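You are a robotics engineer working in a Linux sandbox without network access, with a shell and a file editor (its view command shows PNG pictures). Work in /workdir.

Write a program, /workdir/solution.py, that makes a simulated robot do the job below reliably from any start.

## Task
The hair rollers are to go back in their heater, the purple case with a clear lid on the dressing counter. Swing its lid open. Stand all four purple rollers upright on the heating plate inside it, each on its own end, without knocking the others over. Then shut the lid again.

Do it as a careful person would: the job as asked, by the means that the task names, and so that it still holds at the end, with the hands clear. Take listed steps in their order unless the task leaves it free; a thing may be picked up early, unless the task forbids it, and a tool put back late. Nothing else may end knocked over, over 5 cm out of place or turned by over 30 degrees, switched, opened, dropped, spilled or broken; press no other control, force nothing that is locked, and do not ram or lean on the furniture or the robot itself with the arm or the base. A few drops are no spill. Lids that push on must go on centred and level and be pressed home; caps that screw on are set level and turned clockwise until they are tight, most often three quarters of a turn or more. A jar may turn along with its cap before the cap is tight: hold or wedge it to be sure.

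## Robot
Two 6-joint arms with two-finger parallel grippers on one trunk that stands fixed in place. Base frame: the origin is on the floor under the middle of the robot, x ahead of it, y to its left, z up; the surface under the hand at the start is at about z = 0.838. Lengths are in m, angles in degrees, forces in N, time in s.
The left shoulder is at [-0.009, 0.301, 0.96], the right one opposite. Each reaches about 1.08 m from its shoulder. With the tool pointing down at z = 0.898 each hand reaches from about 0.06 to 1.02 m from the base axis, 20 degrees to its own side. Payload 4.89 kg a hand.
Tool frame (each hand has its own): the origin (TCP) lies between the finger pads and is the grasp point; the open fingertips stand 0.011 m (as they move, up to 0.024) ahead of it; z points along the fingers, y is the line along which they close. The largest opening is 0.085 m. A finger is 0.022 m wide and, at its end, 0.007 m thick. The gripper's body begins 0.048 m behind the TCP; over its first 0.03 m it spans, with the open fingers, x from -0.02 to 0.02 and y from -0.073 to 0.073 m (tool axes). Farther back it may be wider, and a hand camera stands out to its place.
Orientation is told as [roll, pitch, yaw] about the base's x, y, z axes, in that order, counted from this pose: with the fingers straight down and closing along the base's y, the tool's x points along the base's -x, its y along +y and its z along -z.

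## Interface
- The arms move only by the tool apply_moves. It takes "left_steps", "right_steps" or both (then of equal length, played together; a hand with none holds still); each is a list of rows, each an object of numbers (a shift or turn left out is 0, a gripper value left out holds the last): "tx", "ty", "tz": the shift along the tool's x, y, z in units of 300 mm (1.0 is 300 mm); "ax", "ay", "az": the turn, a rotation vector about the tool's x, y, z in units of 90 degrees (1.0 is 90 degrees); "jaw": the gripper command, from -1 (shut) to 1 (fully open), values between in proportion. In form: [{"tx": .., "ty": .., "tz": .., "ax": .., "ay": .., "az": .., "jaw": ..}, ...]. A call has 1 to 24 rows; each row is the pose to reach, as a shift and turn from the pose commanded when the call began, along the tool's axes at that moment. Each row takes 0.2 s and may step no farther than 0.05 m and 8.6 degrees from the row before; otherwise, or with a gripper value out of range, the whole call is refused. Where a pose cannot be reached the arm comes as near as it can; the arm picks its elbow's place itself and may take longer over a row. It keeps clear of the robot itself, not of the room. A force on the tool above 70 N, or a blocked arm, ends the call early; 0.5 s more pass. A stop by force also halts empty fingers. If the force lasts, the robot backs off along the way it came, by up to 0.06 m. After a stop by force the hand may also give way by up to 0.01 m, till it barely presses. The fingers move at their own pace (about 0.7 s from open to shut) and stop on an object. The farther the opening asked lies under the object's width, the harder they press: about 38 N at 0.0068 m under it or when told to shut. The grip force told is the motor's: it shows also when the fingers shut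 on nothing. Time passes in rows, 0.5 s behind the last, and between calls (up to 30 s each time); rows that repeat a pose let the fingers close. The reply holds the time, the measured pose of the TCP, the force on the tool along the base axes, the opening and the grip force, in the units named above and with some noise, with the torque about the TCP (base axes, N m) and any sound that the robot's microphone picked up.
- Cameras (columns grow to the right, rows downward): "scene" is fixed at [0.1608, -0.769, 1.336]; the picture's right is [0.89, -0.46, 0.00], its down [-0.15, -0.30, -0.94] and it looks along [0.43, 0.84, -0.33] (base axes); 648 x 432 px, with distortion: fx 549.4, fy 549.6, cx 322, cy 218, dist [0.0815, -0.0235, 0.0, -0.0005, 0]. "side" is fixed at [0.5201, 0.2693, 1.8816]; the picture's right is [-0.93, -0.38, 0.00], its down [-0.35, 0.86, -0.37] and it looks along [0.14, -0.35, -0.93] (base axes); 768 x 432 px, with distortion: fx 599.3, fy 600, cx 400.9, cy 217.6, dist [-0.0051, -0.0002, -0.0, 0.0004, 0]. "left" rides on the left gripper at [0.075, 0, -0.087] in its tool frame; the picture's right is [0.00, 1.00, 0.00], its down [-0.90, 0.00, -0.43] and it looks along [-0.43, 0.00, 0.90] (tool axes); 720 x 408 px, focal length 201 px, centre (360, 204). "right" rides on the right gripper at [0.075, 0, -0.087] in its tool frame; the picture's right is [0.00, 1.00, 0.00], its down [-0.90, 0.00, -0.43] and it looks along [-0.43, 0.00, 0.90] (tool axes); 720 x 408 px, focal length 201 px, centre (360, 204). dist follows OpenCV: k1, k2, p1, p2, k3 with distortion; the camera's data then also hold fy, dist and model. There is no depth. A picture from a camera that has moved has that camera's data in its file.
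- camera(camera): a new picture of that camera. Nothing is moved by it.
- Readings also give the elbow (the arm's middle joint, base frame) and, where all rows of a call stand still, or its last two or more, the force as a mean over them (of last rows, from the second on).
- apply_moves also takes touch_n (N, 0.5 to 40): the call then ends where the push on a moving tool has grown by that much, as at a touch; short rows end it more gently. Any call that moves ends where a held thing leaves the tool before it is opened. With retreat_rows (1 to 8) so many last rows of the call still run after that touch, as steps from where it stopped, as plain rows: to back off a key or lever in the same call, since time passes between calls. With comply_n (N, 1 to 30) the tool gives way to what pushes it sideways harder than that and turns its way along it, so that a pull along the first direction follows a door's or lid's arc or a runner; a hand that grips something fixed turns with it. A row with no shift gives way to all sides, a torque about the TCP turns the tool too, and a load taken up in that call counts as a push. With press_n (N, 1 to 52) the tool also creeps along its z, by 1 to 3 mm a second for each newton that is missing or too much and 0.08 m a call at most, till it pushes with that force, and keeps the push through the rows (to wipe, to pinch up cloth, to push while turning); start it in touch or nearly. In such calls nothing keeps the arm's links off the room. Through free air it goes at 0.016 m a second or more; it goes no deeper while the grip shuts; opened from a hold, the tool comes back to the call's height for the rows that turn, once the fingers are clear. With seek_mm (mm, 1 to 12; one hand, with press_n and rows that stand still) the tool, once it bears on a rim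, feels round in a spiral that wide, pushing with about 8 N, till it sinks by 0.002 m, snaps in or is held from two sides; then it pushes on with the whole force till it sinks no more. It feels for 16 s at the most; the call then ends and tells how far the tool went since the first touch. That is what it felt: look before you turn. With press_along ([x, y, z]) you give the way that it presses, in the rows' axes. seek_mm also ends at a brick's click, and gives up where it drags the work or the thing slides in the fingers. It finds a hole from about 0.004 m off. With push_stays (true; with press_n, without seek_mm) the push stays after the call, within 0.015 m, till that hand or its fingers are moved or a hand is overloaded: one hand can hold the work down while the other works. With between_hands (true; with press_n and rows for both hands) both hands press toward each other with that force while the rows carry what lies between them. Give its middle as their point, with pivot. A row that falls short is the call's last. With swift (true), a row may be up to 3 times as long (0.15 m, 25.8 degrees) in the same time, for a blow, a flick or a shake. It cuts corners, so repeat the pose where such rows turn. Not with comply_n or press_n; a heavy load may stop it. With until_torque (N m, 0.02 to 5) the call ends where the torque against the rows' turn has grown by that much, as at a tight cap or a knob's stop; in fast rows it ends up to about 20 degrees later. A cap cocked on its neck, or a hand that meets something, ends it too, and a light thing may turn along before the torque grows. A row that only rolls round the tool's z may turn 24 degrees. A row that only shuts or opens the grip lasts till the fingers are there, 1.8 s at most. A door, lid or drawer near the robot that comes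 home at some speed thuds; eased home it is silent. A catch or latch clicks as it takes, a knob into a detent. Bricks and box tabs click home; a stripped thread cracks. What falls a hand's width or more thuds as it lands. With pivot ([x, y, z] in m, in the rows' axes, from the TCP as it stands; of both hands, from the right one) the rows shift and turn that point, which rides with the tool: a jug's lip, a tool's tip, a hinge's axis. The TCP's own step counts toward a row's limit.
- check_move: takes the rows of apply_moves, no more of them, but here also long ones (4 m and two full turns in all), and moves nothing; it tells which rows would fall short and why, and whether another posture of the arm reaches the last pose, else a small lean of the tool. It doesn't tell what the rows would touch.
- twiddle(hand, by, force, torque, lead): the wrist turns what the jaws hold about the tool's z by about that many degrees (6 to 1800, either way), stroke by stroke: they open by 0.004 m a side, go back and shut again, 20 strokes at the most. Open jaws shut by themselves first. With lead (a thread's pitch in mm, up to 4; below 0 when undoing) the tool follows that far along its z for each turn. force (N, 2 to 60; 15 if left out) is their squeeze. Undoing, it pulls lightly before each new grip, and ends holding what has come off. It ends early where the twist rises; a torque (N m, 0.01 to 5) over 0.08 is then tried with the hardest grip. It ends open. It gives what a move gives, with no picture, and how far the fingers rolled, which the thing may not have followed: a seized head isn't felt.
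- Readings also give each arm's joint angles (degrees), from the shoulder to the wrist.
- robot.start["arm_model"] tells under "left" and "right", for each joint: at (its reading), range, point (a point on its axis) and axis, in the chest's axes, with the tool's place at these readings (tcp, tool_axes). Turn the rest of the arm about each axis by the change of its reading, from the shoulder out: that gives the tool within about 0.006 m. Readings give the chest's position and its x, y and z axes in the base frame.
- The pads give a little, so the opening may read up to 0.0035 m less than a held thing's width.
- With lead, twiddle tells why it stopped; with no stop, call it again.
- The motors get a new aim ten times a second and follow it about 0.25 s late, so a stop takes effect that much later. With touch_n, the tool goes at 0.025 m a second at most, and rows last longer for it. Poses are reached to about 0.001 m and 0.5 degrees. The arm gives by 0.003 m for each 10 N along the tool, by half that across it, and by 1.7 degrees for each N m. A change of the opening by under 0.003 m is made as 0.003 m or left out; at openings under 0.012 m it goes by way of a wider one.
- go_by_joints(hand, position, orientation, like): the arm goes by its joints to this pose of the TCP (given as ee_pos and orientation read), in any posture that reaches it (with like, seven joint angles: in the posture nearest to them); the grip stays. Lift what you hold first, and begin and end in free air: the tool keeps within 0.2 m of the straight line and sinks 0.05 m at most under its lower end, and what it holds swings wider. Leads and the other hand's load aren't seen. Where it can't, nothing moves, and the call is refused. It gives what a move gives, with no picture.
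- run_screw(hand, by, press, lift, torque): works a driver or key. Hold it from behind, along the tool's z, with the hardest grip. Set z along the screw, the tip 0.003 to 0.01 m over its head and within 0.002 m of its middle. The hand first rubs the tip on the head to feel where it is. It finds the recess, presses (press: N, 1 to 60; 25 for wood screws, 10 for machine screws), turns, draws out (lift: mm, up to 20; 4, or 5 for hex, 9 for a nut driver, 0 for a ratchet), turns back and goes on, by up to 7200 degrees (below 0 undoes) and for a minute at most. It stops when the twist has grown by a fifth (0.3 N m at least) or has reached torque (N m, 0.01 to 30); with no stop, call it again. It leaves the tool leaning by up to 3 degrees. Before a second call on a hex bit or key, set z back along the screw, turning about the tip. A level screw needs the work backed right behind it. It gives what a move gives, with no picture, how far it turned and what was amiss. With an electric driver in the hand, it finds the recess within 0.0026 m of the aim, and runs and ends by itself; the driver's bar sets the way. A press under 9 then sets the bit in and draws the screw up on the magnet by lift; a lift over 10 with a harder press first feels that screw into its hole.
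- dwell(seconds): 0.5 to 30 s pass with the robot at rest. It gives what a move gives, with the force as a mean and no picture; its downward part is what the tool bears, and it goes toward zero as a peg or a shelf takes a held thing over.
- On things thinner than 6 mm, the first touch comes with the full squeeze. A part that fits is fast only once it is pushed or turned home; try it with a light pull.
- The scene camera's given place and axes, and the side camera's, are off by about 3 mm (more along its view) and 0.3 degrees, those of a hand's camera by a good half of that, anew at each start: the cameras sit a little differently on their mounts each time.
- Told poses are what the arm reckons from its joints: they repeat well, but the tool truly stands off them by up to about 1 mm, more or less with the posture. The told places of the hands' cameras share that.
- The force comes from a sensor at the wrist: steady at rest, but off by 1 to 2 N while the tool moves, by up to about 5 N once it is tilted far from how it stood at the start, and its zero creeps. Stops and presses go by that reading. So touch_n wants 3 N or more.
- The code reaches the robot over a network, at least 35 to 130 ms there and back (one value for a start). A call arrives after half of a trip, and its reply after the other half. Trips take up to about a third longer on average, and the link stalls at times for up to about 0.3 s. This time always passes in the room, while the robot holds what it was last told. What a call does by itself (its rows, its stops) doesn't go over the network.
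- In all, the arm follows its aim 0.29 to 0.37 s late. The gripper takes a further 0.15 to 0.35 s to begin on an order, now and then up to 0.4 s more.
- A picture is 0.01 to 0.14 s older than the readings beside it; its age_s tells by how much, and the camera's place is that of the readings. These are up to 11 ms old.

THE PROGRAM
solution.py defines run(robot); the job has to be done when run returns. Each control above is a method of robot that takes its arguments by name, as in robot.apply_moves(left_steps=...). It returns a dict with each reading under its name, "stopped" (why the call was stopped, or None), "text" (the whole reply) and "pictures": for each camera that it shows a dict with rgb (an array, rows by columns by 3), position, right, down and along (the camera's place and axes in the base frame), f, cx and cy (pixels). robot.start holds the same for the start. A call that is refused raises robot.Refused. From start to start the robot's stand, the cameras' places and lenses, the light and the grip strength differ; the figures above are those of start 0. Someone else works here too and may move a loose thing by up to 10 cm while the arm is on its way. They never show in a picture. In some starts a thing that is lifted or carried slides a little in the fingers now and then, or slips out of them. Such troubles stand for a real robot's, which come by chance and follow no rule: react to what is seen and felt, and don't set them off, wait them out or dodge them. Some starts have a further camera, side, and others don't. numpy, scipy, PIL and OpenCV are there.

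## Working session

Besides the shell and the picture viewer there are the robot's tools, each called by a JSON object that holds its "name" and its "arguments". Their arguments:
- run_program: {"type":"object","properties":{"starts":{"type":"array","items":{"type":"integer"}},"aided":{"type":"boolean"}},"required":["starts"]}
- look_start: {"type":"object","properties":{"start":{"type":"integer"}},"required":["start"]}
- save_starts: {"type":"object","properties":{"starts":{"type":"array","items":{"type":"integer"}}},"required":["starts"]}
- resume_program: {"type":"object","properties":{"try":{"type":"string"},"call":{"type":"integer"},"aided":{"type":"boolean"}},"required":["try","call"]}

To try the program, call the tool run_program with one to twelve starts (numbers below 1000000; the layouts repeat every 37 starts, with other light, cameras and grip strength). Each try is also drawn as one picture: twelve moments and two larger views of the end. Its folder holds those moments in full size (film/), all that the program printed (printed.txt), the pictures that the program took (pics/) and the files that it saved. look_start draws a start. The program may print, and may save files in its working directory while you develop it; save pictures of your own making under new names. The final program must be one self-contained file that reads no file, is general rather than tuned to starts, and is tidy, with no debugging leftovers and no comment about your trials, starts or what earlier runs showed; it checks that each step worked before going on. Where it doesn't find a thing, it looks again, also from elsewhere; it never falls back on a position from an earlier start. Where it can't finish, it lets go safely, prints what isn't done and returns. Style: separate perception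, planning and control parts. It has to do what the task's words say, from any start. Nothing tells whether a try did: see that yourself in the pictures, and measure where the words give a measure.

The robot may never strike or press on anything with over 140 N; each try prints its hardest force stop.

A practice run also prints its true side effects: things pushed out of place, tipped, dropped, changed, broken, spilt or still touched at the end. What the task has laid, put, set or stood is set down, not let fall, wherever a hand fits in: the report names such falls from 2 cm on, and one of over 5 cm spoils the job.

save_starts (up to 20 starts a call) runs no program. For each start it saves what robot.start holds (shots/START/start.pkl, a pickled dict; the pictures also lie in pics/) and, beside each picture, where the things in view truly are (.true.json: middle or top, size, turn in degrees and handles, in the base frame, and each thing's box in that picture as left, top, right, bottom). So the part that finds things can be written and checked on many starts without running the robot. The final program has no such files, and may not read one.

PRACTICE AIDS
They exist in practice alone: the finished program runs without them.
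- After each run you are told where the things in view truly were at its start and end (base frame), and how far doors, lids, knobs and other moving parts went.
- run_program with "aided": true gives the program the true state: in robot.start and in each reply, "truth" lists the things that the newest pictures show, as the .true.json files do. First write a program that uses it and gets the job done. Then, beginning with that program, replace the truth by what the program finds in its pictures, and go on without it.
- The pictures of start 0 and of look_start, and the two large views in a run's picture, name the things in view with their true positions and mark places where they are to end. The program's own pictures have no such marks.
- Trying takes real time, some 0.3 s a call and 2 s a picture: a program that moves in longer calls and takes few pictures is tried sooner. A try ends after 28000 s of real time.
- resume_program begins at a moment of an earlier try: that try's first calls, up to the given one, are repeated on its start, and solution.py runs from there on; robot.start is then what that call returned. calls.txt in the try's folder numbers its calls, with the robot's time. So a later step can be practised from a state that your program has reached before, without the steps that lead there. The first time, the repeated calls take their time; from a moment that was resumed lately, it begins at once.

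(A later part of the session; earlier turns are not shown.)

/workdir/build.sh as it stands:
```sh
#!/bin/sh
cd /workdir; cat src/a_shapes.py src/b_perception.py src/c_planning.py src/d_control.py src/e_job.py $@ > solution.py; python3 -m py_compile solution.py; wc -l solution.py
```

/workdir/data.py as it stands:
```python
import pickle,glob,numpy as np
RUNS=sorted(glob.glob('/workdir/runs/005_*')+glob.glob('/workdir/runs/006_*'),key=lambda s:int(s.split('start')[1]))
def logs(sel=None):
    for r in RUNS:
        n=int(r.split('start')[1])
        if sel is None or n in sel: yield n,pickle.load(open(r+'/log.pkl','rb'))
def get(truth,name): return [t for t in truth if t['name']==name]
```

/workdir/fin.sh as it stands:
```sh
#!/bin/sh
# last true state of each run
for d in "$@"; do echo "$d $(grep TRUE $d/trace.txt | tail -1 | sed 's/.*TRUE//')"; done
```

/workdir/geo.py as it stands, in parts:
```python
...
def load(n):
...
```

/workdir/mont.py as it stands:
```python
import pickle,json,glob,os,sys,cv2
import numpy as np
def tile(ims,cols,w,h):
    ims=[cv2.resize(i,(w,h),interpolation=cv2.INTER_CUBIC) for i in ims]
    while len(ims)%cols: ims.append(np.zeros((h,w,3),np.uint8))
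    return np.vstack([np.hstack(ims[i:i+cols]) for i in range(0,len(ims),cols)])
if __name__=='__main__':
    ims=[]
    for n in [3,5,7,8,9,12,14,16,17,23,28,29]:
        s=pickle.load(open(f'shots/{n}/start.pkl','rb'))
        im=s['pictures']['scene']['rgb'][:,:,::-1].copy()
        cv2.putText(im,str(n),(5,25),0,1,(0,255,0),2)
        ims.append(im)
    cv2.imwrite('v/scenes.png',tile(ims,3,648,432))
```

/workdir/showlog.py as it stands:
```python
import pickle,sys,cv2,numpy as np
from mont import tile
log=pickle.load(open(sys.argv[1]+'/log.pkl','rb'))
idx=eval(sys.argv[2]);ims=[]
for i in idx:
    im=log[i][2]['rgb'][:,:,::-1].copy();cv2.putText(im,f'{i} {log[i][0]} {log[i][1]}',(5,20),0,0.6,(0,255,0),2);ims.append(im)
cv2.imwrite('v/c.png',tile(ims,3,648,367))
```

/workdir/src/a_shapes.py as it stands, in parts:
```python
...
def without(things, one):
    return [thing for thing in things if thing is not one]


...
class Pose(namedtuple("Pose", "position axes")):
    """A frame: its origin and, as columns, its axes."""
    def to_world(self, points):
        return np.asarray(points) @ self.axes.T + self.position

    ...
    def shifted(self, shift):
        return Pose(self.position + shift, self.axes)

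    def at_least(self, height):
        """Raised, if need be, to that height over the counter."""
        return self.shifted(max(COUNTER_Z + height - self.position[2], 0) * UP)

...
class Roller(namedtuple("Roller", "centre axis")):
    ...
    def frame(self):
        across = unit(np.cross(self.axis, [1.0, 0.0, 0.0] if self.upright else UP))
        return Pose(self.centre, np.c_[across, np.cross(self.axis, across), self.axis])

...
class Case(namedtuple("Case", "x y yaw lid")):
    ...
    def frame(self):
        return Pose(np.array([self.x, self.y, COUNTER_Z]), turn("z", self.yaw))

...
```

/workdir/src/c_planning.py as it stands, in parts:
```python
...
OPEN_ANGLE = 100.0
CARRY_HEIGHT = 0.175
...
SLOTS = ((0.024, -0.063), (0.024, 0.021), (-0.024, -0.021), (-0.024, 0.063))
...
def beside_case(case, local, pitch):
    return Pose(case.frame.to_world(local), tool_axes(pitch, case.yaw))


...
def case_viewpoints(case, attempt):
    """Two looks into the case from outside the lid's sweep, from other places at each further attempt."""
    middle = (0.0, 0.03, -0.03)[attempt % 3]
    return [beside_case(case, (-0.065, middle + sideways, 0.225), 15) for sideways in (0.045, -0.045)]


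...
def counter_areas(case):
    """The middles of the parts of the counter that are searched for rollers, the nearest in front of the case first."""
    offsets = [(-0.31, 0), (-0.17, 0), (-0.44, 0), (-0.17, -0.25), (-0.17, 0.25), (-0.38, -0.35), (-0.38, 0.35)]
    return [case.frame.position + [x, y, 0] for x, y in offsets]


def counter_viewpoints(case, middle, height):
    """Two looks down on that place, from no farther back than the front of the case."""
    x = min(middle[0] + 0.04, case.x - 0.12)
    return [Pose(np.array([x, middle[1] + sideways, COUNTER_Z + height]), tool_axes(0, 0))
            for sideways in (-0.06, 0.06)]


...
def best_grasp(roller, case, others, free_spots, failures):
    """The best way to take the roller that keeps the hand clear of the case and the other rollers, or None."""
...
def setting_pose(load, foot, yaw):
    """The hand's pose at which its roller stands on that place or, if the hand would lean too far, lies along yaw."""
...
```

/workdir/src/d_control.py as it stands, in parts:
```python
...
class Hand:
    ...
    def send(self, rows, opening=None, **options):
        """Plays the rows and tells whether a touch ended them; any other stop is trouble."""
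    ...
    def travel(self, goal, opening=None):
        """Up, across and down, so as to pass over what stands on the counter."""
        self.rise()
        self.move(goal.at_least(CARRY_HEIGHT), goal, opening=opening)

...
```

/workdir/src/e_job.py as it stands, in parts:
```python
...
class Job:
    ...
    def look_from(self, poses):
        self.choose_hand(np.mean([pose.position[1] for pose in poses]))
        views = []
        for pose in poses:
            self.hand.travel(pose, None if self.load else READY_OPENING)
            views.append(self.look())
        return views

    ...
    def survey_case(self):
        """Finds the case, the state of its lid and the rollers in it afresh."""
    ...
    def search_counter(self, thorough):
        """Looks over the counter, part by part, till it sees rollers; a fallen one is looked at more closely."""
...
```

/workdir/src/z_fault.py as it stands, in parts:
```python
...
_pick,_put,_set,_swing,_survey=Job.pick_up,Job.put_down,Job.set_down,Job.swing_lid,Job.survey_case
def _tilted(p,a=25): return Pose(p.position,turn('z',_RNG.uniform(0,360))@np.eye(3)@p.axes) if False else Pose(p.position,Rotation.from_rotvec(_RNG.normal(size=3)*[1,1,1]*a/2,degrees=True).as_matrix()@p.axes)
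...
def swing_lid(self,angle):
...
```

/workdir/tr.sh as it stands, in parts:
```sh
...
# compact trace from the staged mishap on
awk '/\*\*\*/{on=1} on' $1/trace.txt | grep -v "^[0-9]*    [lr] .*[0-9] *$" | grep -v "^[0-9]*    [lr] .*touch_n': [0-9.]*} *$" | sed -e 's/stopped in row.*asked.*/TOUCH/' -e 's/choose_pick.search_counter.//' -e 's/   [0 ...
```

{"name": "run_program", "arguments": {"starts": [600402,600403,600407,600501,600502,600503], "aided": true}}

```text
start 600402: the program ran to its end; ended at 350 s after 205 calls; force stops 0; side effects: none; picture: runs/013_start600402/film.png
truly, at the start (base frame, m): heated roller set lid middle [0.799, -0.02, 0.952], turned to -0.0 degrees (shut 0.0, open 105.0); heated roller middle [0.465, 0.131, 0.87], turned -90.0 degrees; roller set's heating plate top [0.8, -0.02, 0.873], turned -90.0 degrees; heated roller middle [0.465, 0.031, 0.87], turned -90.0 degrees; heated roller middle [0.465, -0.069, 0.87], turned -90.0 degrees; heated roller middle [0.405, -0.149, 0.87], turned -90.0 degrees
truly, at the end (base frame, m): heated roller set lid middle [0.8, -0.02, 0.952], turned to -0.0 degrees (shut 0.0, open 105.0); heated roller middle [0.778, 0.042, 0.905], turned -100.0 degrees; roller set's heating plate top [0.801, -0.02, 0.873], turned -90.0 degrees; heated roller middle [0.828, 0.003, 0.905], turned -90.0 degrees; heated roller middle [0.825, -0.084, 0.905], turned -90.0 degrees; heated roller middle [0.777, -0.042, 0.905], turned -89.0 degrees; wax pot's bail middle [0.575, -0.53, 0.899], turned to -0.0 degrees (shut 0.0, open 180.0); steamer nozzle middle [0.696, -0.3, 1.003], turned to -0.0 degrees (shut 0.0, open 30.0); wax pot middle [0.61, -0.53, 0.871], turned -90.0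 degrees; UV steriliser lid middle [0.599, 0.27, 0.905], turned to -0.0 degrees (shut 0.0, open 105.0); spectacles middle [0.63, -0.4, 0.848], turned -90.0 degrees
truly, parts that move: heated roller set lid turns from 0 (shut) to 105 (open) degrees: -0 at the start, -0 to 99.8 on the way, -0 at the end; UV steriliser lid turns from 0 (shut) to 105 (open) degrees: -0 at the start, -0 to -0 on the way, -0 at the end; heated roller set switch turns from 0 (shut) to 14 (open) degrees: -0 at the start, -0 to -0 on the way, -0 at the end; ultrasonic cleaner lid turns from 0 (shut) to 105 (open) degrees: -0 at the start, -0 to -0 on the way, -0 at the end; ultrasonic cleaner start button slides from 0 (shut) to 2 (open) mm: -0 at the start, -0 to -0 on the way, -0 at the end; steamer nozzle turns from 0 (shut) to 30 (open) degrees: -0 at the start, -0 to -0 on the way, -0 at the end; facial steamer power button slides from 0 (shut) to 2 (open) mm: -0 at the start, -0 to -0 on the way, -0 at the end; UV steriliser start button slides from 0 (shut) to 2 (open) mm: -0 at the start, -0 to -0 on the way, -0 at the end
Trouble: staged slip
Trouble: the roller is not between the fingers
The rollers stand in the shut case.

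start 600403: the program ran to its end; ended at 307 s after 191 calls; force stops 0; side effects: hot roller was dropped, not set down; heated roller was let fall 7 cm into its place; picture: runs/013_start600403/film.png
truly, at the start (base frame, m): heated roller set lid middle [0.849, -0.07, 0.952], turned to -0.0 degrees (shut 0.0, open 105.0); heated roller middle [0.515, 0.081, 0.87], turned -90.0 degrees; roller set's heating plate top [0.85, -0.07, 0.873], turned -90.0 degrees; heated roller middle [0.515, -0.019, 0.87], turned -90.0 degrees; heated roller middle [0.515, -0.119, 0.87], turned -90.0 degrees; heated roller middle [0.455, -0.199, 0.87], turned -90.0 degrees; UV steriliser start button middle [0.594, 0.15, 0.868], slid to -0.0 (shut 0.0, open 0.002); UV steriliser lid middle [0.649, 0.22, 0.905], turned to -0.0 degrees (shut 0.0, open 105.0); UV steriliser middle [0.65, 0.22, 0.868], turned -90.0 degrees; steamer nozzle middle [0.746, -0.35, 1.003], turned to -0.0 degrees (shut 0.0, open 30.0)
truly, at the end (base frame, m): heated roller set lid middle [0.854, -0.07, 0.952], turned to -0.0 degrees (shut 0.0, open 105.0); heated roller middle [0.833, -0.099, 0.905], turned -92.0 degrees; roller set's heating plate top [0.855, -0.07, 0.873], turned -91.0 degrees; heated roller middle [0.878, -0.134, 0.905], turned -90.0 degrees; heated roller middle [0.878, -0.05, 0.905], turned -90.0 degrees; heated roller middle [0.831, -0.007, 0.905], turned -47.0 degrees; wax pot's bail middle [0.625, -0.58, 0.899], turned to -0.0 degrees (shut 0.0, open 180.0); steamer nozzle middle [0.746, -0.35, 1.003], turned to -0.0 degrees (shut 0.0, open 30.0); wax pot middle [0.66, -0.58, 0.871], turned -90.0 degrees
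truly, parts that move: heated roller set lid turns from 0 (shut) to 105 (open) degrees: -0 at the start, -0 to 100.5 on the way, -0 at the end; UV steriliser start button slides from 0 (shut) to 2 (open) mm: -0 at the start, -0 to -0 on the way, -0 at the end; UV steriliser lid turns from 0 (shut) to 105 (open) degrees: -0 at the start, -0 to -0 on the way, -0 at the end; steamer nozzle turns from 0 (shut) to 30 (open) degrees: -0 at the start, -0 to -0 on the way, -0 at the end; heated roller set switch turns from 0 (shut) to 14 (open) degrees: -0 at the start, -0 to -0 on the way, -0 at the end; ultrasonic cleaner lid turns from 0 (shut) to 105 (open) degrees: -0 at the start, -0 to -0 on the way, -0 at the end; ultrasonic cleaner start button slides from 0 (shut) to 2 (open) mm: -0 at the start, -0 to -0 on the way, -0 at the end; facial steamer power button slides from 0 (shut) to 2 (open) mm: -0 at the start, -0 to -0 on the way, -0 at the end
Trouble: staged slip
The rollers stand in the shut case.

start 600407: the program ran to its end; ended at 243 s after 154 calls; force stops 0; side effects: hot roller was dropped, not set down; heated roller was let fall 10 cm into its place; picture: runs/013_start600407/film.png
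truly, at the start (base frame, m): heated roller set lid middle [0.849, -0.07, 0.952], turned to -0.0 degrees (shut 0.0, open 105.0); heated roller middle [0.515, 0.081, 0.87], turned -90.0 degrees; roller set's heating plate top [0.85, -0.07, 0.873], turned -90.0 degrees; heated roller middle [0.515, -0.019, 0.87], turned -90.0 degrees; heated roller middle [0.515, -0.119, 0.87], turned -90.0 degrees; heated roller middle [0.455, -0.199, 0.87], turned -90.0 degrees; UV steriliser lid middle [0.649, 0.22, 0.905], turned to -0.0 degrees (shut 0.0, open 105.0); UV steriliser start button middle [0.593, 0.15, 0.868], slid to -0.0 (shut 0.0, open 0.002); UV steriliser middle [0.65, 0.22, 0.868], turned -90.0 degrees
truly, at the end (base frame, m): heated roller set lid middle [0.85, -0.072, 0.952], turned to -0.0 degrees (shut 0.0, open 105.0); heated roller middle [0.826, -0.093, 0.905], turned -90.0 degrees; roller set's heating plate top [0.851, -0.072, 0.873], turned -91.0 degrees; heated roller middle [0.872, -0.137, 0.905], turned -91.0 degrees; heated roller middle [0.88, -0.059, 0.905], turned -90.0 degrees; heated roller middle [0.846, 0.016, 0.887], turned 105.0 degrees; wax pot's bail middle [0.625, -0.58, 0.899], turned to -0.0 degrees (shut 0.0, open 180.0); steamer nozzle middle [0.746, -0.35, 1.003], turned to -0.0 degrees (shut 0.0, open 30.0); wax pot middle [0.66, -0.58, 0.871], turned -90.0 degrees
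truly, parts that move: heated roller set lid turns from 0 (shut) to 105 (open) degrees: -0 at the start, -0 to 99.2 on the way, -0 at the end; UV steriliser lid turns from 0 (shut) to 105 (open) degrees: -0 at the start, -0 to -0 on the way, -0 at the end; UV steriliser start button slides from 0 (shut) to 2 (open) mm: -0 at the start, -0 to -0 on the way, -0 at the end; heated roller set switch turns from 0 (shut) to 14 (open) degrees: -0 at the start, -0 to -0 on the way, -0 at the end; ultrasonic cleaner lid turns from 0 (shut) to 105 (open) degrees: -0 at the start, -0 to -0 on the way, -0 at the end; ultrasonic cleaner start button slides from 0 (shut) to 2 (open) mm: -0 at the start, -0 to -0 on the way, -0 at the end; steamer nozzle turns from 0 (shut) to 30 (open) degrees: -0 at the start, -0 to -0 on the way, -0 at the end; facial steamer power button slides from 0 (shut) to 2 (open) mm: -0 at the start, -0 to -0 on the way, -0 at the end
Trouble: staged slip
Trouble: the right hand fell short of its goal
Trouble: the right hand fell short of its goal
The rollers stand in the shut case.

start 600501: the program ran to its end; ended at 199 s after 136 calls; force stops 0; side effects: hot roller was dropped, not set down; heated roller was let fall 7 cm into its place; picture: runs/013_start600501/film.png
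truly, at the start (base frame, m): heated roller set lid middle [0.799, -0.02, 0.952], turned to -0.0 degrees (shut 0.0, open 105.0); heated roller middle [0.465, 0.131, 0.87], turned -90.0 degrees; roller set's heating plate top [0.8, -0.02, 0.873], turned -90.0 degrees; heated roller middle [0.465, 0.031, 0.87], turned -90.0 degrees; heated roller middle [0.465, -0.069, 0.87], turned -90.0 degrees; heated roller middle [0.405, -0.149, 0.87], turned -90.0 degrees; UV steriliser lid middle [0.599, 0.27, 0.905], turned to -0.0 degrees (shut 0.0, open 105.0); UV steriliser start button middle [0.544, 0.2, 0.868], slid to -0.0 (shut 0.0, open 0.002); steamer nozzle middle [0.696, -0.3, 1.003], turned to -0.0 degrees (shut 0.0, open 30.0); UV steriliser middle [0.6, 0.27, 0.868], turned -90.0 degrees; make-up brush middle [0.624, 0.115, 0.849], turned -90.0 degrees; silver bangle middle [0.58, -0.12, 0.842], turned -90.0 degrees; facial steamer power button middle [0.72, -0.3, 0.928], slid to -0.0 (shut 0.0, open 0.002); ultrasonic cleaner start button middle [0.714, 0.265, 0.881], slid to -0.0 (shut 0.0, open 0.002)
truly, at the end (base frame, m): heated roller set lid middle [0.924, -0.02, 0.979], turned to 100.3 degrees (shut 0.0, open 105.0); heated roller middle [0.465, 0.131, 0.87], turned -90.0 degrees; roller set's heating plate top [0.801, -0.021, 0.873], turned -90.0 degrees; heated roller middle [0.776, 0.058, 0.888], turned 101.0 degrees; heated roller middle [0.464, 0.031, 0.87], turned -61.0 degrees; heated roller middle [0.405, -0.149, 0.87], turned -90.0 degrees; wax pot's bail middle [0.575, -0.53, 0.899], turned to -0.0 degrees (shut 0.0, open 180.0); steamer nozzle middle [0.696, -0.3, 1.003], turned to -0.0 degrees (shut 0.0, open 30.0); wax pot middle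 [0.61, -0.53, 0.871], turned -90.0 degrees; UV steriliser lid middle [0.599, 0.27, 0.905], turned to -0.0 degrees (shut 0.0, open 105.0); spectacles middle [0.63, -0.4, 0.848], turned -90.0 degrees
truly, parts that move: heated roller set lid turns from 0 (shut) to 105 (open) degrees: -0 at the start, -0 to 100.3 on the way, 100.3 at the end; UV steriliser lid turns from 0 (shut) to 105 (open) degrees: -0 at the start, -0 to -0 on the way, -0 at the end; UV steriliser start button slides from 0 (shut) to 2 (open) mm: -0 at the start, -0 to -0 on the way, -0 at the end; steamer nozzle turns from 0 (shut) to 30 (open) degrees: -0 at the start, -0 to -0 on the way, -0 at the end; facial steamer power button slides from 0 (shut) to 2 (open) mm: -0 at the start, -0 to -0 on the way, -0 at the end; ultrasonic cleaner start button slides from 0 (shut) to 2 (open) mm: -0 at the start, -0 to -0 on the way, -0 at the end; heated roller set switch turns from 0 (shut) to 14 (open) degrees: -0 at the start, -0 to -0 on the way, -0 at the end; ultrasonic cleaner lid turns from 0 (shut) to 105 (open) degrees: -0 at the start, -0 to -0 on the way, -0 at the end
Trouble: staged slip
Trouble: no roller is to be seen that the fingers can get at
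Trouble: no roller is to be seen that the fingers can get at
Trouble: no roller is to be seen that the fingers can get at
Trouble: no roller is to be seen that the fingers can get at
Trouble: no roller is to be seen that the fingers can get at
Trouble: no roller is to be seen that the fingers can get at
Trouble: no roller is to be seen that the fingers can get at
Not done: 4 of the rollers not seen standing on the plate; lid not seen shut

start 600502: the program ran to its end; ended at 322 s after 193 calls; force stops 0; side effects: none; picture: runs/013_start600502/film.png
truly, at the start (base frame, m): heated roller set lid middle [0.849, -0.02, 0.952], turned to -0.0 degrees (shut 0.0, open 105.0); heated roller middle [0.515, 0.131, 0.87], turned -90.0 degrees; roller set's heating plate top [0.85, -0.02, 0.873], turned -90.0 degrees; heated roller middle [0.515, 0.031, 0.87], turned -90.0 degrees; heated roller middle [0.515, -0.069, 0.87], turned -90.0 degrees; heated roller middle [0.455, -0.149, 0.87], turned -90.0 degrees; UV steriliser start button middle [0.594, 0.2, 0.868], slid to -0.0 (shut 0.0, open 0.002)
truly, at the end (base frame, m): heated roller set lid middle [0.849, -0.022, 0.952], turned to -0.0 degrees (shut 0.0, open 105.0); heated roller middle [0.825, 0.04, 0.905], turned 48.0 degrees; roller set's heating plate top [0.85, -0.022, 0.873], turned -90.0 degrees; heated roller middle [0.874, -0.002, 0.905], turned -90.0 degrees; heated roller middle [0.874, -0.087, 0.905], turned -89.0 degrees; heated roller middle [0.826, -0.044, 0.905], turned -89.0 degrees; wax pot's bail middle [0.625, -0.53, 0.899], turned to -0.0 degrees (shut 0.0, open 180.0); steamer nozzle middle [0.746, -0.3, 1.003], turned to -0.0 degrees (shut 0.0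, open 30.0); wax pot middle [0.66, -0.53, 0.871], turned -90.0 degrees; UV steriliser lid middle [0.649, 0.27, 0.905], turned to -0.0 degrees (shut 0.0, open 105.0)
truly, parts that move: heated roller set lid turns from 0 (shut) to 105 (open) degrees: -0 at the start, -0 to 99.5 on the way, -0 at the end; UV steriliser start button slides from 0 (shut) to 2 (open) mm: -0 at the start, -0 to -0 on the way, -0 at the end; UV steriliser lid turns from 0 (shut) to 105 (open) degrees: -0 at the start, -0 to -0 on the way, -0 at the end; heated roller set switch turns from 0 (shut) to 14 (open) degrees: -0 at the start, -0 to -0 on the way, -0 at the end; ultrasonic cleaner lid turns from 0 (shut) to 105 (open) degrees: -0 at the start, -0 to -0 on the way, -0 at the end; ultrasonic cleaner start button slides from 0 (shut) to 2 (open) mm: -0 at the start, -0 to -0 on the way, -0 at the end; steamer nozzle turns from 0 (shut) to 30 (open) degrees: -0 at the start, -0 to -0 on the way, -0 at the end; facial steamer power button slides from 0 (shut) to 2 (open) mm: -0 at the start, -0 to -0 on the way, -0 at the end
Trouble: staged slip
The rollers stand in the shut case.

start 600503: the program ran to its end; ended at 308 s after 193 calls; force stops 0; side effects: none; picture: runs/013_start600503/film.png
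truly, at the start (base frame, m): heated roller set lid middle [0.799, -0.02, 0.952], turned to -0.0 degrees (shut 0.0, open 105.0); heated roller middle [0.465, 0.131, 0.87], turned -90.0 degrees; roller set's heating plate top [0.8, -0.02, 0.873], turned -90.0 degrees; heated roller middle [0.465, 0.031, 0.87], turned -90.0 degrees; heated roller middle [0.465, -0.069, 0.87], turned -90.0 degrees; heated roller middle [0.405, -0.149, 0.87], turned -90.0 degrees; UV steriliser lid middle [0.599, 0.27, 0.905], turned to -0.0 degrees (shut 0.0, open 105.0); UV steriliser start button middle [0.544, 0.2, 0.868], slid to -0.0 (shut 0.0, open 0.002); UV steriliser middle [0.6, 0.27, 0.868], turned -90.0 degrees; make-up brush middle [0.624, 0.115, 0.849], turned -90.0 degrees
truly, at the end (base frame, m): heated roller set lid middle [0.798, -0.02, 0.952], turned to -0.0 degrees (shut 0.0, open 105.0); heated roller middle [0.774, -0.045, 0.905], turned -92.0 degrees; roller set's heating plate top [0.8, -0.02, 0.873], turned -90.0 degrees; heated roller middle [0.831, -0.002, 0.905], turned -97.0 degrees; heated roller middle [0.822, -0.083, 0.905], turned -90.0 degrees; heated roller middle [0.776, 0.043, 0.905], turned -37.0 degrees; wax pot's bail middle [0.575, -0.53, 0.899], turned to -0.0 degrees (shut 0.0, open 180.0); steamer nozzle middle [0.696, -0.3, 1.003], turned to -0.0 degrees (shut 0.0, open 30.0); wax pot middle [0.61, -0.53, 0.871], turned -90.0 degrees; UV steriliser lid middle [0.599, 0.27, 0.905], turned to -0.0 degrees (shut 0.0, open 105.0); spectacles middle [0.63, -0.4, 0.848], turned -90.0 degrees
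truly, parts that move: heated roller set lid turns from 0 (shut) to 105 (open) degrees: -0 at the start, -0 to 99.7 on the way, -0 at the end; UV steriliser lid turns from 0 (shut) to 105 (open) degrees: -0 at the start, -0 to -0 on the way, -0 at the end; UV steriliser start button slides from 0 (shut) to 2 (open) mm: -0 at the start, -0 to -0 on the way, -0 at the end; heated roller set switch turns from 0 (shut) to 14 (open) degrees: -0 at the start, -0 to -0 on the way, -0 at the end; ultrasonic cleaner lid turns from 0 (shut) to 105 (open) degrees: -0 at the start, -0 to -0 on the way, -0 at the end; ultrasonic cleaner start button slides from 0 (shut) to 2 (open) mm: -0 at the start, -0 to -0 on the way, -0 at the end; steamer nozzle turns from 0 (shut) to 30 (open) degrees: -0 at the start, -0 to -0 on the way, -0 at the end; facial steamer power button slides from 0 (shut) to 2 (open) mm: -0 at the start, -0 to -0 on the way, -0 at the end
Trouble: staged slip
The rollers stand in the shut case.
```

```bash
cd /workdir && ./fin.sh runs/013*; for s in 600407 600501; do echo == $s; awk '/\*\*\*/{on=1} on' runs/013_start$s/trace.txt | sed -e 's/stopped in row.*asked.*/TOUCH/' -e 's/choose_pick.search_counter.//' | cut -c1-250 | head -$([ $s = 600501 ] && echo 26 || echo 75); done; python3 showlog.py runs/013_start600407 '[36,37,42,43,46,47]'
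```

```text
runs/013_start600402  L-0.0 R[0.778, 0.042, 0.905]t0 R[0.828, 0.003, 0.905]t0 R[0.825, -0.084, 0.905]t0 R[0.777, -0.042, 0.905]t0 C[0.801, -0.02]y0
runs/013_start600403  L-0.0 R[0.833, -0.099, 0.905]t0 R[0.878, -0.134, 0.905]t0 R[0.878, -0.05, 0.905]t0 R[0.831, -0.007, 0.905]t0 C[0.855, -0.07]y-1
runs/013_start600407  L-0.0 R[0.826, -0.093, 0.905]t0 R[0.872, -0.137, 0.905]t0 R[0.88, -0.059, 0.905]t0 R[0.846, 0.016, 0.887]t90y105.0 C[0.851, -0.072]y-1
runs/013_start600501  L100.3 R[0.465, 0.131, 0.87]t0 R[0.776, 0.058, 0.888]t90y101.0 R[0.464, 0.031, 0.87]t0 R[0.405, -0.149, 0.87]t0 C[0.801, -0.021]y0
runs/013_start600502  L-0.0 R[0.825, 0.04, 0.905]t180y48.0 R[0.874, -0.002, 0.905]t0 R[0.874, -0.087, 0.905]t0 R[0.826, -0.044, 0.905]t0 C[0.85, -0.022]y0
runs/013_start600503  L-0.0 R[0.774, -0.045, 0.905]t0 R[0.831, -0.002, 0.905]t0 R[0.822, -0.083, 0.905]t0 R[0.776, 0.043, 0.905]t0 C[0.8, -0.02]y0
== 600407
*** STAGED DROP at [ 0.826 -0.008  1.013]
99    r 156.5 [0.8256, -0.0076, 1.0132] [-1.4, -21.6, 1.0] F [0.7, -0.3, 0.5] op 0.0451 0.0   
100    r 158.0 [0.8256, -0.0076, 1.0132] [-1.4, -21.6, 1.0] F [1.0, -0.2, 0.6] op 0.0 30.8   
>>> Trouble: staged slip
101    r 159.9 [0.7867, 0.0042, 1.0636] [0.0, -15.2, -0.5] F [1.0, 0.1, 0.9] op 0.0601 0.0   
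102 pic 36 survey_case TRUE L99.2 R[0.828, -0.092, 0.905]t0 R[0.874, -0.135, 0.905]t0 R[0.881, -0.057, 0.905]t0 R[0.846, 0.017, 0.888]t90y106.0 C[0.852, -0.07]y-1
103    r 161.6 [0.7859, -0.0852, 1.0627] [0.0, -15.2, -0.5] F [1.4, 0.2, 0.9] op 0.0601 0.0   
104 pic 37 survey_case TRUE L99.2 R[0.828, -0.092, 0.905]t0 R[0.874, -0.135, 0.905]t0 R[0.881, -0.057, 0.905]t0 R[0.846, 0.017, 0.888]t90y106.0 C[0.852, -0.07]y-1
       find_case Case(0.8506 -0.0711 -1.0 100.0)   1.3s
       find_rollers [R([0.8731, -0.1365, 0.905] t=0), R([0.8795, -0.0582, 0.905] t=0), R([0.8384, 0.0153, 0.8958] t=26 [0.4, 0.16, 0.9]), R([0.8274, -0.0928, 0.905] t=0)]   1.2s
105    r 166.0 [0.5811, -0.1301, 1.1093] [0.1, 0.1, -0.4] F [1.7, 0.1, 0.4] op 0.0601 0.0   
106 pic 38 choose_pick.rollers_around TRUE L99.2 R[0.828, -0.092, 0.905]t0 R[0.874, -0.135, 0.905]t0 R[0.881, -0.057, 0.905]t0 R[0.846, 0.017, 0.888]t90y106.0 C[0.852, -0.07]y-1
107    r 167.9 [0.5796, -0.0105, 1.1076] [0.0, 0.2, 0.1] F [0.6, -1.0, -0.3] op 0.0601 0.1   
108 pic 39 choose_pick.rollers_around TRUE L99.2 R[0.828, -0.092, 0.905]t0 R[0.874, -0.135, 0.905]t0 R[0.881, -0.057, 0.905]t0 R[0.846, 0.017, 0.888]t90y106.0 C[0.852, -0.07]y-1
       find_rollers []   0.1s
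       next_pick ('R([0.8384, 0.0153, 0.8958] t=26 [0.4, 0.16, 0.9])', [0.8433, 0.0199, 0.9142], [-0.01, -0.34, -0.94], [1.0, -0.02, 0.0], 0.06, 0.03)
109    r 171.1 [0.7786, 0.0114, 1.0364] [-3.1, -15.7, -67.7] F [1.5, -0.9, 0.5] op 0.0601 0.2   ['right hand out of reach, approached as far as the arm can: row 11 (row 11: joint 3 at its end (1 is at the shoulder); short by 0.009 m and 3.0 degrees)'
>>> Trouble: the right hand fell short of its goal
110    r 174.1 [0.7854, -0.0554, 1.0627] [0.1, -15.0, -1.2] F [1.7, -0.4, 0.6] op 0.0601 0.0   
111 pic 40 survey_case TRUE L99.2 R[0.828, -0.092, 0.905]t0 R[0.874, -0.135, 0.905]t0 R[0.881, -0.057, 0.905]t0 R[0.846, 0.017, 0.888]t90y106.0 C[0.852, -0.07]y-1
112    r 175.7 [0.7843, -0.1451, 1.0624] [0.2, -15.0, -1.3] F [1.7, -0.2, 1.0] op 0.0601 0.1   
113 pic 41 survey_case TRUE L99.2 R[0.828, -0.092, 0.905]t0 R[0.874, -0.135, 0.905]t0 R[0.881, -0.057, 0.905]t0 R[0.846, 0.017, 0.888]t90y106.0 C[0.852, -0.07]y-1
       find_case Case(0.8508 -0.0717 -1.2 100.0)   0.7s
       find_rollers [R([0.8278, -0.0924, 0.905] t=0), R([0.8729, -0.1364, 0.905] t=0), R([0.8795, -0.0584, 0.905] t=0)]   1.0s
114    r 179.6 [0.5808, -0.1321, 1.1083] [-0.1, 0.1, 0.1] F [0.0, -0.1, 0.3] op 0.0601 0.0   
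115 pic 42 choose_pick.rollers_around TRUE L99.2 R[0.828, -0.092, 0.905]t0 R[0.874, -0.135, 0.905]t0 R[0.881, -0.057, 0.905]t0 R[0.846, 0.017, 0.888]t90y106.0 C[0.852, -0.07]y-1
116    r 181.4 [0.5808, -0.0111, 1.1077] [-0.2, 0.2, 0.1] F [0.8, -1.3, -0.1] op 0.0601 0.1   
117 pic 43 choose_pick.rollers_around TRUE L99.2 R[0.828, -0.092, 0.905]t0 R[0.874, -0.135, 0.905]t0 R[0.881, -0.057, 0.905]t0 R[0.846, 0.017, 0.888]t90y106.0 C[0.852, -0.07]y-1
       find_rollers []   0.1s
118    r 183.8 [0.7208, -0.1325, 1.1083] [-0.1, -0.2, 0.1] F [0.7, -0.3, 0.6] op 0.0601 0.1   
119 pic 44 choose_pick.rollers_around TRUE L99.2 R[0.828, -0.092, 0.905]t0 R[0.874, -0.135, 0.905]t0 R[0.881, -0.057, 0.905]t0 R[0.846, 0.017, 0.888]t90y106.0 C[0.852, -0.07]y-1
120    r 185.6 [0.7206, -0.0108, 1.1085] [0.3, 0.1, 0.1] F [0.3, -1.0, 0.1] op 0.0601 0.1   
121 pic 45 choose_pick.rollers_around TRUE L99.2 R[0.828, -0.092, 0.905]t0 R[0.874, -0.135, 0.905]t0 R[0.881, -0.057, 0.905]t0 R[0.846, 0.017, 0.888]t90y106.0 C[0.852, -0.07]y-1
       find_rollers [R([0.8292, 0.0139, 0.9084] t=16 [0.2, 0.18, 0.96])]   0.4s
122    r 188.8 [0.4501, -0.1308, 1.1076] [0.0, 0.0, 0.0] F [1.2, -0.4, 0.3] op 0.0601 0.1   
123 pic 46 choose_pick.rollers_around TRUE L99.2 R[0.828, -0.092, 0.905]t0 R[0.874, -0.135, 0.905]t0 R[0.881, -0.057, 0.905]t0 R[0.846, 0.017, 0.888]t90y106.0
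124    r 190.7 [0.4515, -0.0111, 1.1085] [0.0, 0.0, 0.1] F [-0.3, -0.6, 0.2] op 0.0601 0.0   
125 pic 47 choose_pick.rollers_around TRUE L99.2 R[0.828, -0.092, 0.905]t0 R[0.874, -0.135, 0.905]t0 R[0.881, -0.057, 0.905]t0 R[0.846, 0.017, 0.888]t90y106.0
       find_rollers []   0.2s
126    r 194.7 [0.7191, -0.3843, 1.1086] [0.0, 0.0, -0.4] F [0.4, -0.2, -0.1] op 0.0601 0.1   
127 pic 48 choose_pick.rollers_around TRUE L99.2 R[0.828, -0.092, 0.905]t0 R[0.874, -0.135, 0.905]t0 R[0.881, -0.057, 0.905]t0 R[0.846, 0.017, 0.888]t90y106.0
128    r 196.6 [0.7202, -0.2607, 1.1085] [-0.1, 0.0, 0.1] F [0.7, -0.7, 0.5] op 0.0601 0.0   
129 pic 49 choose_pick.rollers_around TRUE L99.2 R[0.828, -0.092, 0.905]t0 R[0.874, -0.135, 0.905]t0 R[0.881, -0.057, 0.905]t0 R[0.846, 0.017, 0.888]t90y106.0 C[0.852, -0.07]y-1
       find_rollers []   0.9s
130    r 200.4 [0.7205, 0.0841, 1.1069] [0.2, -0.3, 0.0] F [0.6, -0.6, -0.4] op 0.0601 0.0   ['right hand out of reach, approached as far as the arm can: row 11 (row 11: joint 3 at its end (1 is at the shoulder); short by 0.034 m and 0.0 degrees)']
>>> Trouble: the right hand fell short of its goal
131    r 202.4 [0.7861, -0.0259, 1.063] [0.0, -15.0, -1.0] F [0.6, 0.0, 0.7] op 0.0601 0.0   
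132 pic 50 survey_case TRUE L99.2 R[0.828, -0.092, 0.905]t0 R[0.874, -0.135, 0.905]t0 R[0.881, -0.057, 0.905]t0 R[0.846, 0.017, 0.888]t90y106.0 C[0.852, -0.07]y-1
133    r 204.0 [0.7843, -0.1147, 1.0636] [0.0, -15.1, -1.5] F [1.0, -0.2, 0.2] op 0.0601 0.1   
134 pic 51 survey_case TRUE L99.2 R[0.828, -0.092, 0.905]t0 R[0.874, -0.135, 0.905]t0 R[0.881, -0.057, 0.905]t0 R[0.846, 0.017, 0.888]t90y106.0 C[0.852, -0.07]y-1
       find_case Case(0.8507 -0.0714 -1.2 100.0)   0.7s
       find_rollers [R([0.8276, -0.0926, 0.905] t=0), R([0.8316, 0.0126, 0.905] t=0), R([0.8795, -0.0583, 0.905] t=0), R([0.8737, -0.1367, 0.905] t=0)]   1.1s
135    r 207.3 [0.8744, -0.0722, 1.0961] [-0.4, -35.1, -0.8] F [0.8, -0.3, 1.2] op 0.0601 0.1   
136 pic 52 shut_lid.swing_lid.swing_lid.check_lid TRUE L99.2 R[0.828, -0.092, 0.905]t0 R[0.874, -0.135, 0.905]t0 R[0.881, -0.057, 0.905]t0 R[0.846, 0.017, 0.888]t90y106.0 C[0.852, -0.07]y-1
       find_case Case(0.8505 -0.0710 -1.0 100.0)   0.4s
       find_lid 98.51456044779131   0.2s
137    r 211.7 [0.9382, -0.0736, 1.0769] [0.4, -35.7, -1.2] F [2.0, 0.2, 1.7] op 0.0601 0.2 {'touch_n': 4.0}  
138    r 213.8 [0.9384, -0.0728, 1.0764] [0.5, -35.8, -1.2] F [1.2, -2.4, 2.3] op 0.0399 40.7   
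139    r 219.4 [0.7542, -0.0691, 0.9421] [0.0, -44.6, -1.5] F [-2.1, -0.8, 4.0] op 0.0399 40.7   
140    r 220.3 [0.7534, -0.0693, 0.9323] [0.0, -45.2, -1.3] F [-2.9, -0.2, 3.1] op 0.0399 40.1   
141    r 221.6 [0.7545, -0.0697, 0.9311] [0.2, -44.7, -1.4] F [1.3, -0.9, 1.6] op 0.0605 0.0   
142    r 223.3 [0.6894, -0.0683, 0.9909] [-0.3, -44.9, -1.0] F [1.5, -1.1, 1.9] op 0.0605 0.1   
143 pic 53 shut_lid.swing_lid.swing_lid.check_lid TRUE L1.3 R[0.826, -0.093, 0.905]t0 R[0.872, -0.137, 0.905]t0 R[0.88, -0.059, 0.905]t0 R[0.846, 0.016, 0.887]t90y105.0 C[0.851, -0.072]y-1
       find_case Case(0.8518 -0.0729 -1.3 0.5)   0.2s
       find_lid 2.264963186676146   0.1s
144    r 224.9 [0.6896, -0.0684, 1.0127] [-0.2, -44.9, -1.0] F [1.3, -0.2, 1.8] op 0.0605 0.1   
145    r 226.6 [0.82, -0.0706, 1.0382] [0.0, -20.1, -1.1] F [0.8, -0.3, 0.6] op 0.0 33.0   
146    r 229.7 [0.8207, -0.0707, 0.9918] [-0.1, -20.0, -1.1] F [0.8, -0.3, 2.1] op 0.0 30.6 {'touch_n': 4.0} TOUCH
147    r 230.8 [0.8206, -0.0707, 0.9918] [-0.1, -20.0, -1.1] F [0.9, -0.8, 1.9] op 0.0 31.2 {'touch_n': 4.0} TOUCH
148    r 233.5 [0.8205, -0.0708, 0.9917] [0.0, -20.2, -1.1] F [0.7, -1.0, 7.8] op 0.0 31.2 {'press_n': 8}  
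149    r 234.6 [0.8213, -0.0712, 1.0338] [0.0, -19.5, -1.1] F [1.3, 0.1, 0.9] op 0.0 32.9   
150    r 235.9 [0.7866, -0.0246, 1.0636] [-0.2, -15.1, -1.6] F [0.3, -1.0, 0.9] op 0.0609 0.0   
151 pic 54 survey_case TRUE L-0.0 R[0.826, -0.093, 0.905]t0 R[0.872, -0.137, 0.905]t0 R[0.88, -0.059, 0.905]t0 R[0.846, 0.016, 0.887]t90y105.0 C[0.851, -0.072]y-1
152    r 237.6 [0.7849, -0.1151, 1.0624] [0.1, -15.2, -1.1] F [0.4, 0.4, 1.3] op 0.0609 0.1   
153 pic 55 survey_case TRUE L-0.0 R[0.826, -0.093, 0.905]t0 R[0.872, -0.137, 0.905]t0 R[0.88, -0.059, 0.905]t0 R[0.846, 0.016, 0.887]t90y105.0 C[0.851, -0.072]y-1
== 600501
*** STAGED DROP at [0.821 0.001 0.973]
56    r 87.6 [0.8214, 0.0014, 0.9733] [1.5, -17.3, 7.9] F [0.6, -1.2, 0.1] op 0.0451 0.1   
57    r 89.3 [0.8214, 0.0014, 0.9733] [1.5, -17.3, 7.9] F [0.7, -1.6, 0.1] op 0.0 33.8   
>>> Trouble: staged slip
58    r 90.5 [0.8215, 0.0013, 1.0125] [1.5, -17.3, 7.9] F [1.0, -1.2, 0.0] op 0.0 34.3   
59    r 92.2 [0.735, 0.0547, 1.0637] [-0.2, -15.0, 0.3] F [0.6, -1.0, -0.3] op 0.0597 0.0   
60 pic 20 survey_case TRUE L100.3 R[0.465, 0.131, 0.87]t0 R[0.776, 0.058, 0.888]t90y101.0 R[0.824, -0.083, 0.905]t0 R[0.405, -0.149, 0.87]t0 C[0.801, -0.021]y0
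61    r 93.8 [0.7357, -0.0353, 1.0631] [0.1, -15.2, 0.3] F [0.4, -0.8, -0.1] op 0.0597 0.0   
62 pic 21 survey_case TRUE L100.3 R[0.465, 0.131, 0.87]t0 R[0.776, 0.058, 0.888]t90y101.0 R[0.824, -0.083, 0.905]t0 R[0.405, -0.149, 0.87]t0 C[0.801, -0.021]y0
       find_case Case(0.8009 -0.0199 -0.1 100.0)   0.6s
       find_rollers [R([0.8248, -0.0847, 0.905] t=0), R([0.7767, 0.0578, 0.888] t=90 [0.98, 0.18, 0.0])]   0.5s
63    r 97.3 [0.5307, -0.0804, 1.1081] [0.0, 0.0, 0.4] F [0.7, 0.2, 0.5] op 0.0597 0.0   
64 pic 22 choose_pick.rollers_around TRUE L100.3 R[0.465, 0.131, 0.87]t0 R[0.776, 0.058, 0.888]t90y101.0 R[0.824, -0.083, 0.905]t0 R[0.405, -0.149, 0.87]t0 C[0.801, -0.021]y0
65    r 99.1 [0.5315, 0.0403, 1.1075] [0.0, 0.1, -0.1] F [0.5, 0.1, -0.5] op 0.0597 0.2   
66 pic 23 choose_pick.rollers_around TRUE L100.3 R[0.465, 0.131, 0.87]t0 R[0.776, 0.058, 0.888]t90y101.0 R[0.824, -0.083, 0.905]t0 R[0.405, -0.149, 0.87]t0 C[0.801, -0.021]y0
       find_rollers [R([0.4647, 0.1318, 0.87] t=0), R([0.4047, -0.1485, 0.87] t=0)]   1.0s
       next_pick ('R([0.8248, -0.0847, 0.905] t=0)', [0.8224, -0.0833, 0.9245], [0.3, -0.17, -0.94], [0.5, 0.87, 0.0], 0.044, 0.03)
67    r 102.9 [0.823, -0.0843, 0.9849] [-0.1, -20.1, -30.4] F [1.4, -1.4, 0.6] op 0.0435 0.0   
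68 pic 24 pick_up.pick_up TRUE L100.3 R[0.465, 0.131, 0.87]t0 R[0.776, 0.058, 0.888]t90y101.0 R[0.824, -0.083, 0.905]t0 R[0.405, -0.149, 0.87]t0 C[0.801, -0.021]y0
       find_again R([0.8248, -0.0842, 0.905] t=0) was R([0.8248, -0.0847, 0.905] t=0) R([0.8248, -0.0842, 0.905] t=0) q=0.86
69    r 106.3 [0.8221, -0.0834, 0.9245] [-0.1, -20.1, -29.8] F [0.7, -1.2, 0.5] op 0.0435 0.0 {'touch_n': 4.0}  
70 pic 25 pick_up.pick_up TRUE L100.3 R[0.465, 0.131, 0.87]t0 R[0.776, 0.058, 0.888]t90y101.0 R[0.824, -0.083, 0.905]t0 R[0.405, -0.149, 0.87]t0 C[0.801, -0.021]y0
       find_again R([0.8235, -0.0836, 0.905] t=0) was R([0.8248, -0.0842, 0.905] t=0) R([0.8235, -0.0836, 0.905] t=0) q=0.84
71    r 107.9 [0.8221, -0.0834, 0.9249] [-0.1, -20.1, -29.8] F [0.6, -1.1, 0.6] op 0.03 42.3   
72    r 109.6 [0.8223, -0.0831, 1.0131] [-0.1, -20.1, -29.8] F [1.3, -1.1, -0.2] op 0.03 41.7   
73 pic 26 pick_up.pick_up TRUE L100.3 R[0.465, 0.131, 0.87]t0 R[0.776, 0.058, 0.888]t90y101.0 R[0.823, -0.084, 0.993]t0 R[0.405, -0.149, 0.87]t0 C[0.801, -0.021]y0
```

```bash
cd /workdir && cat > t42.py <<'EOF'
from pl import *
import sys
log=pickle.load(open(sys.argv[1]+'/log.pkl','rb'))
ims=[cv2.resize((255*(log[i][2]['rgb'][110:290,200:520,::-1]/255.)**0.7).astype(np.uint8),None,fx=2,fy=2,interpolation=cv2.INTER_CUBIC) for i in eval(sys.argv[2])]
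cv2.imwrite('v/c.png',tile(ims,2,640,360))
EOF
python3 t42.py runs/013_start600407 '[36,37,40,41,50,51]'; cat runs/013_start600407/printed.txt; sed -n '1,400p' runs/013_start600407/calls.txt | sed -n '109p;130p' | cut -c1-600
```

```text
Trouble: staged slip
Trouble: the right hand fell short of its goal
Trouble: the right hand fell short of its goal
The rollers stand in the shut case.
109 171.1 s apply_moves
130 200.4 s apply_moves
```

View /workdir/v/c.png

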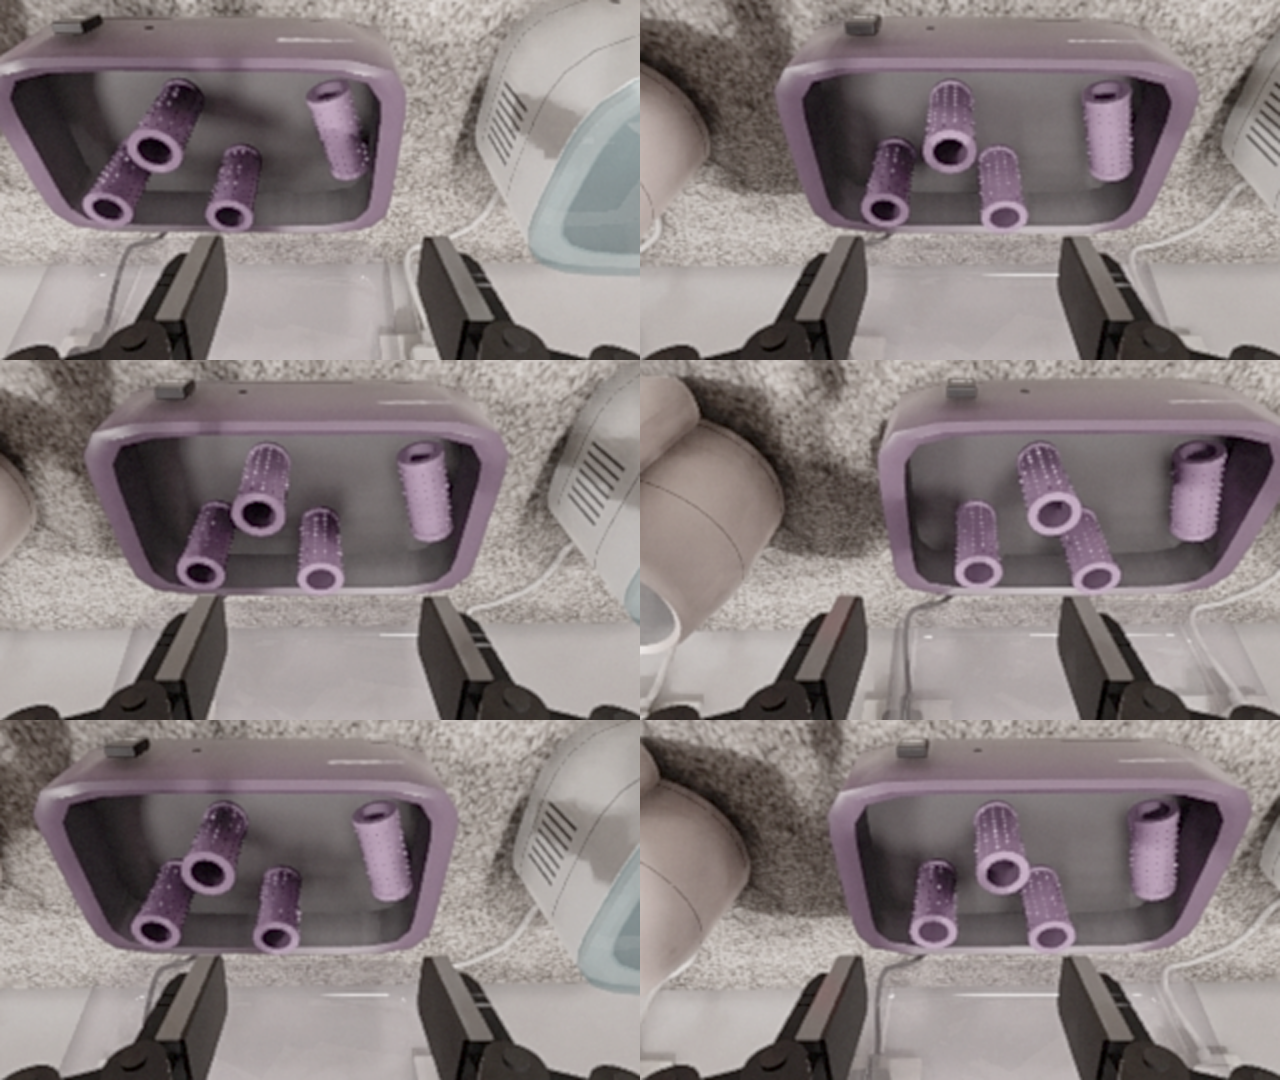

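```bash
cd /workdir && cat >> src/z_fault.py <<'EOF'
def _collect(self):
    self.survey_case();self.swing_lid(OPEN_ANGLE);self.survey_case()
    for k in range(4):
        self.search_counter(False);up=[r for r in self.outside if r.upright]
        if not up: break
        r=up[0];_pick(self,r,best_grasp(r,self.case,without(self.outside,r),[],[]))
        p=setting_pose(self.load,self.case.frame.to_world([*SLOTS[k],0.035]),self.case.yaw).at_least(CARRY_HEIGHT)
        if _KIND==13 and k<_K%3:
            _set(self,setting_pose(self.load,self.case.frame.to_world([*SLOTS[k],0.035]),self.case.yaw));continue
        if _KIND==14: p=Pose(p.position+_RNG.uniform(0.35,1)*(r.centre-p.position)*[1,1,0],p.axes)
        self.hand.travel(_tilted(p.shifted([_RNG.uniform(-0.03,0),0,0]),12))
        self.hand.send([{}],0.045);self.load=None
        if _KIND==13:
            for a in(0,1): self.look_from(case_viewpoints(self.case,a))
            self.look_from([beside_case(self.case,(-0.065,s,0.2),15) for s in(0.08,-0.08)])
        else:
            for m in counter_areas(self.case)[:2]: self.look_from(counter_viewpoints(self.case,m,0.27))
if _KIND in(13,14): Job.run=_collect
EOF
./build.sh src/z_dev.py src/z_fault.py
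```

```text
1298 solution.py
```

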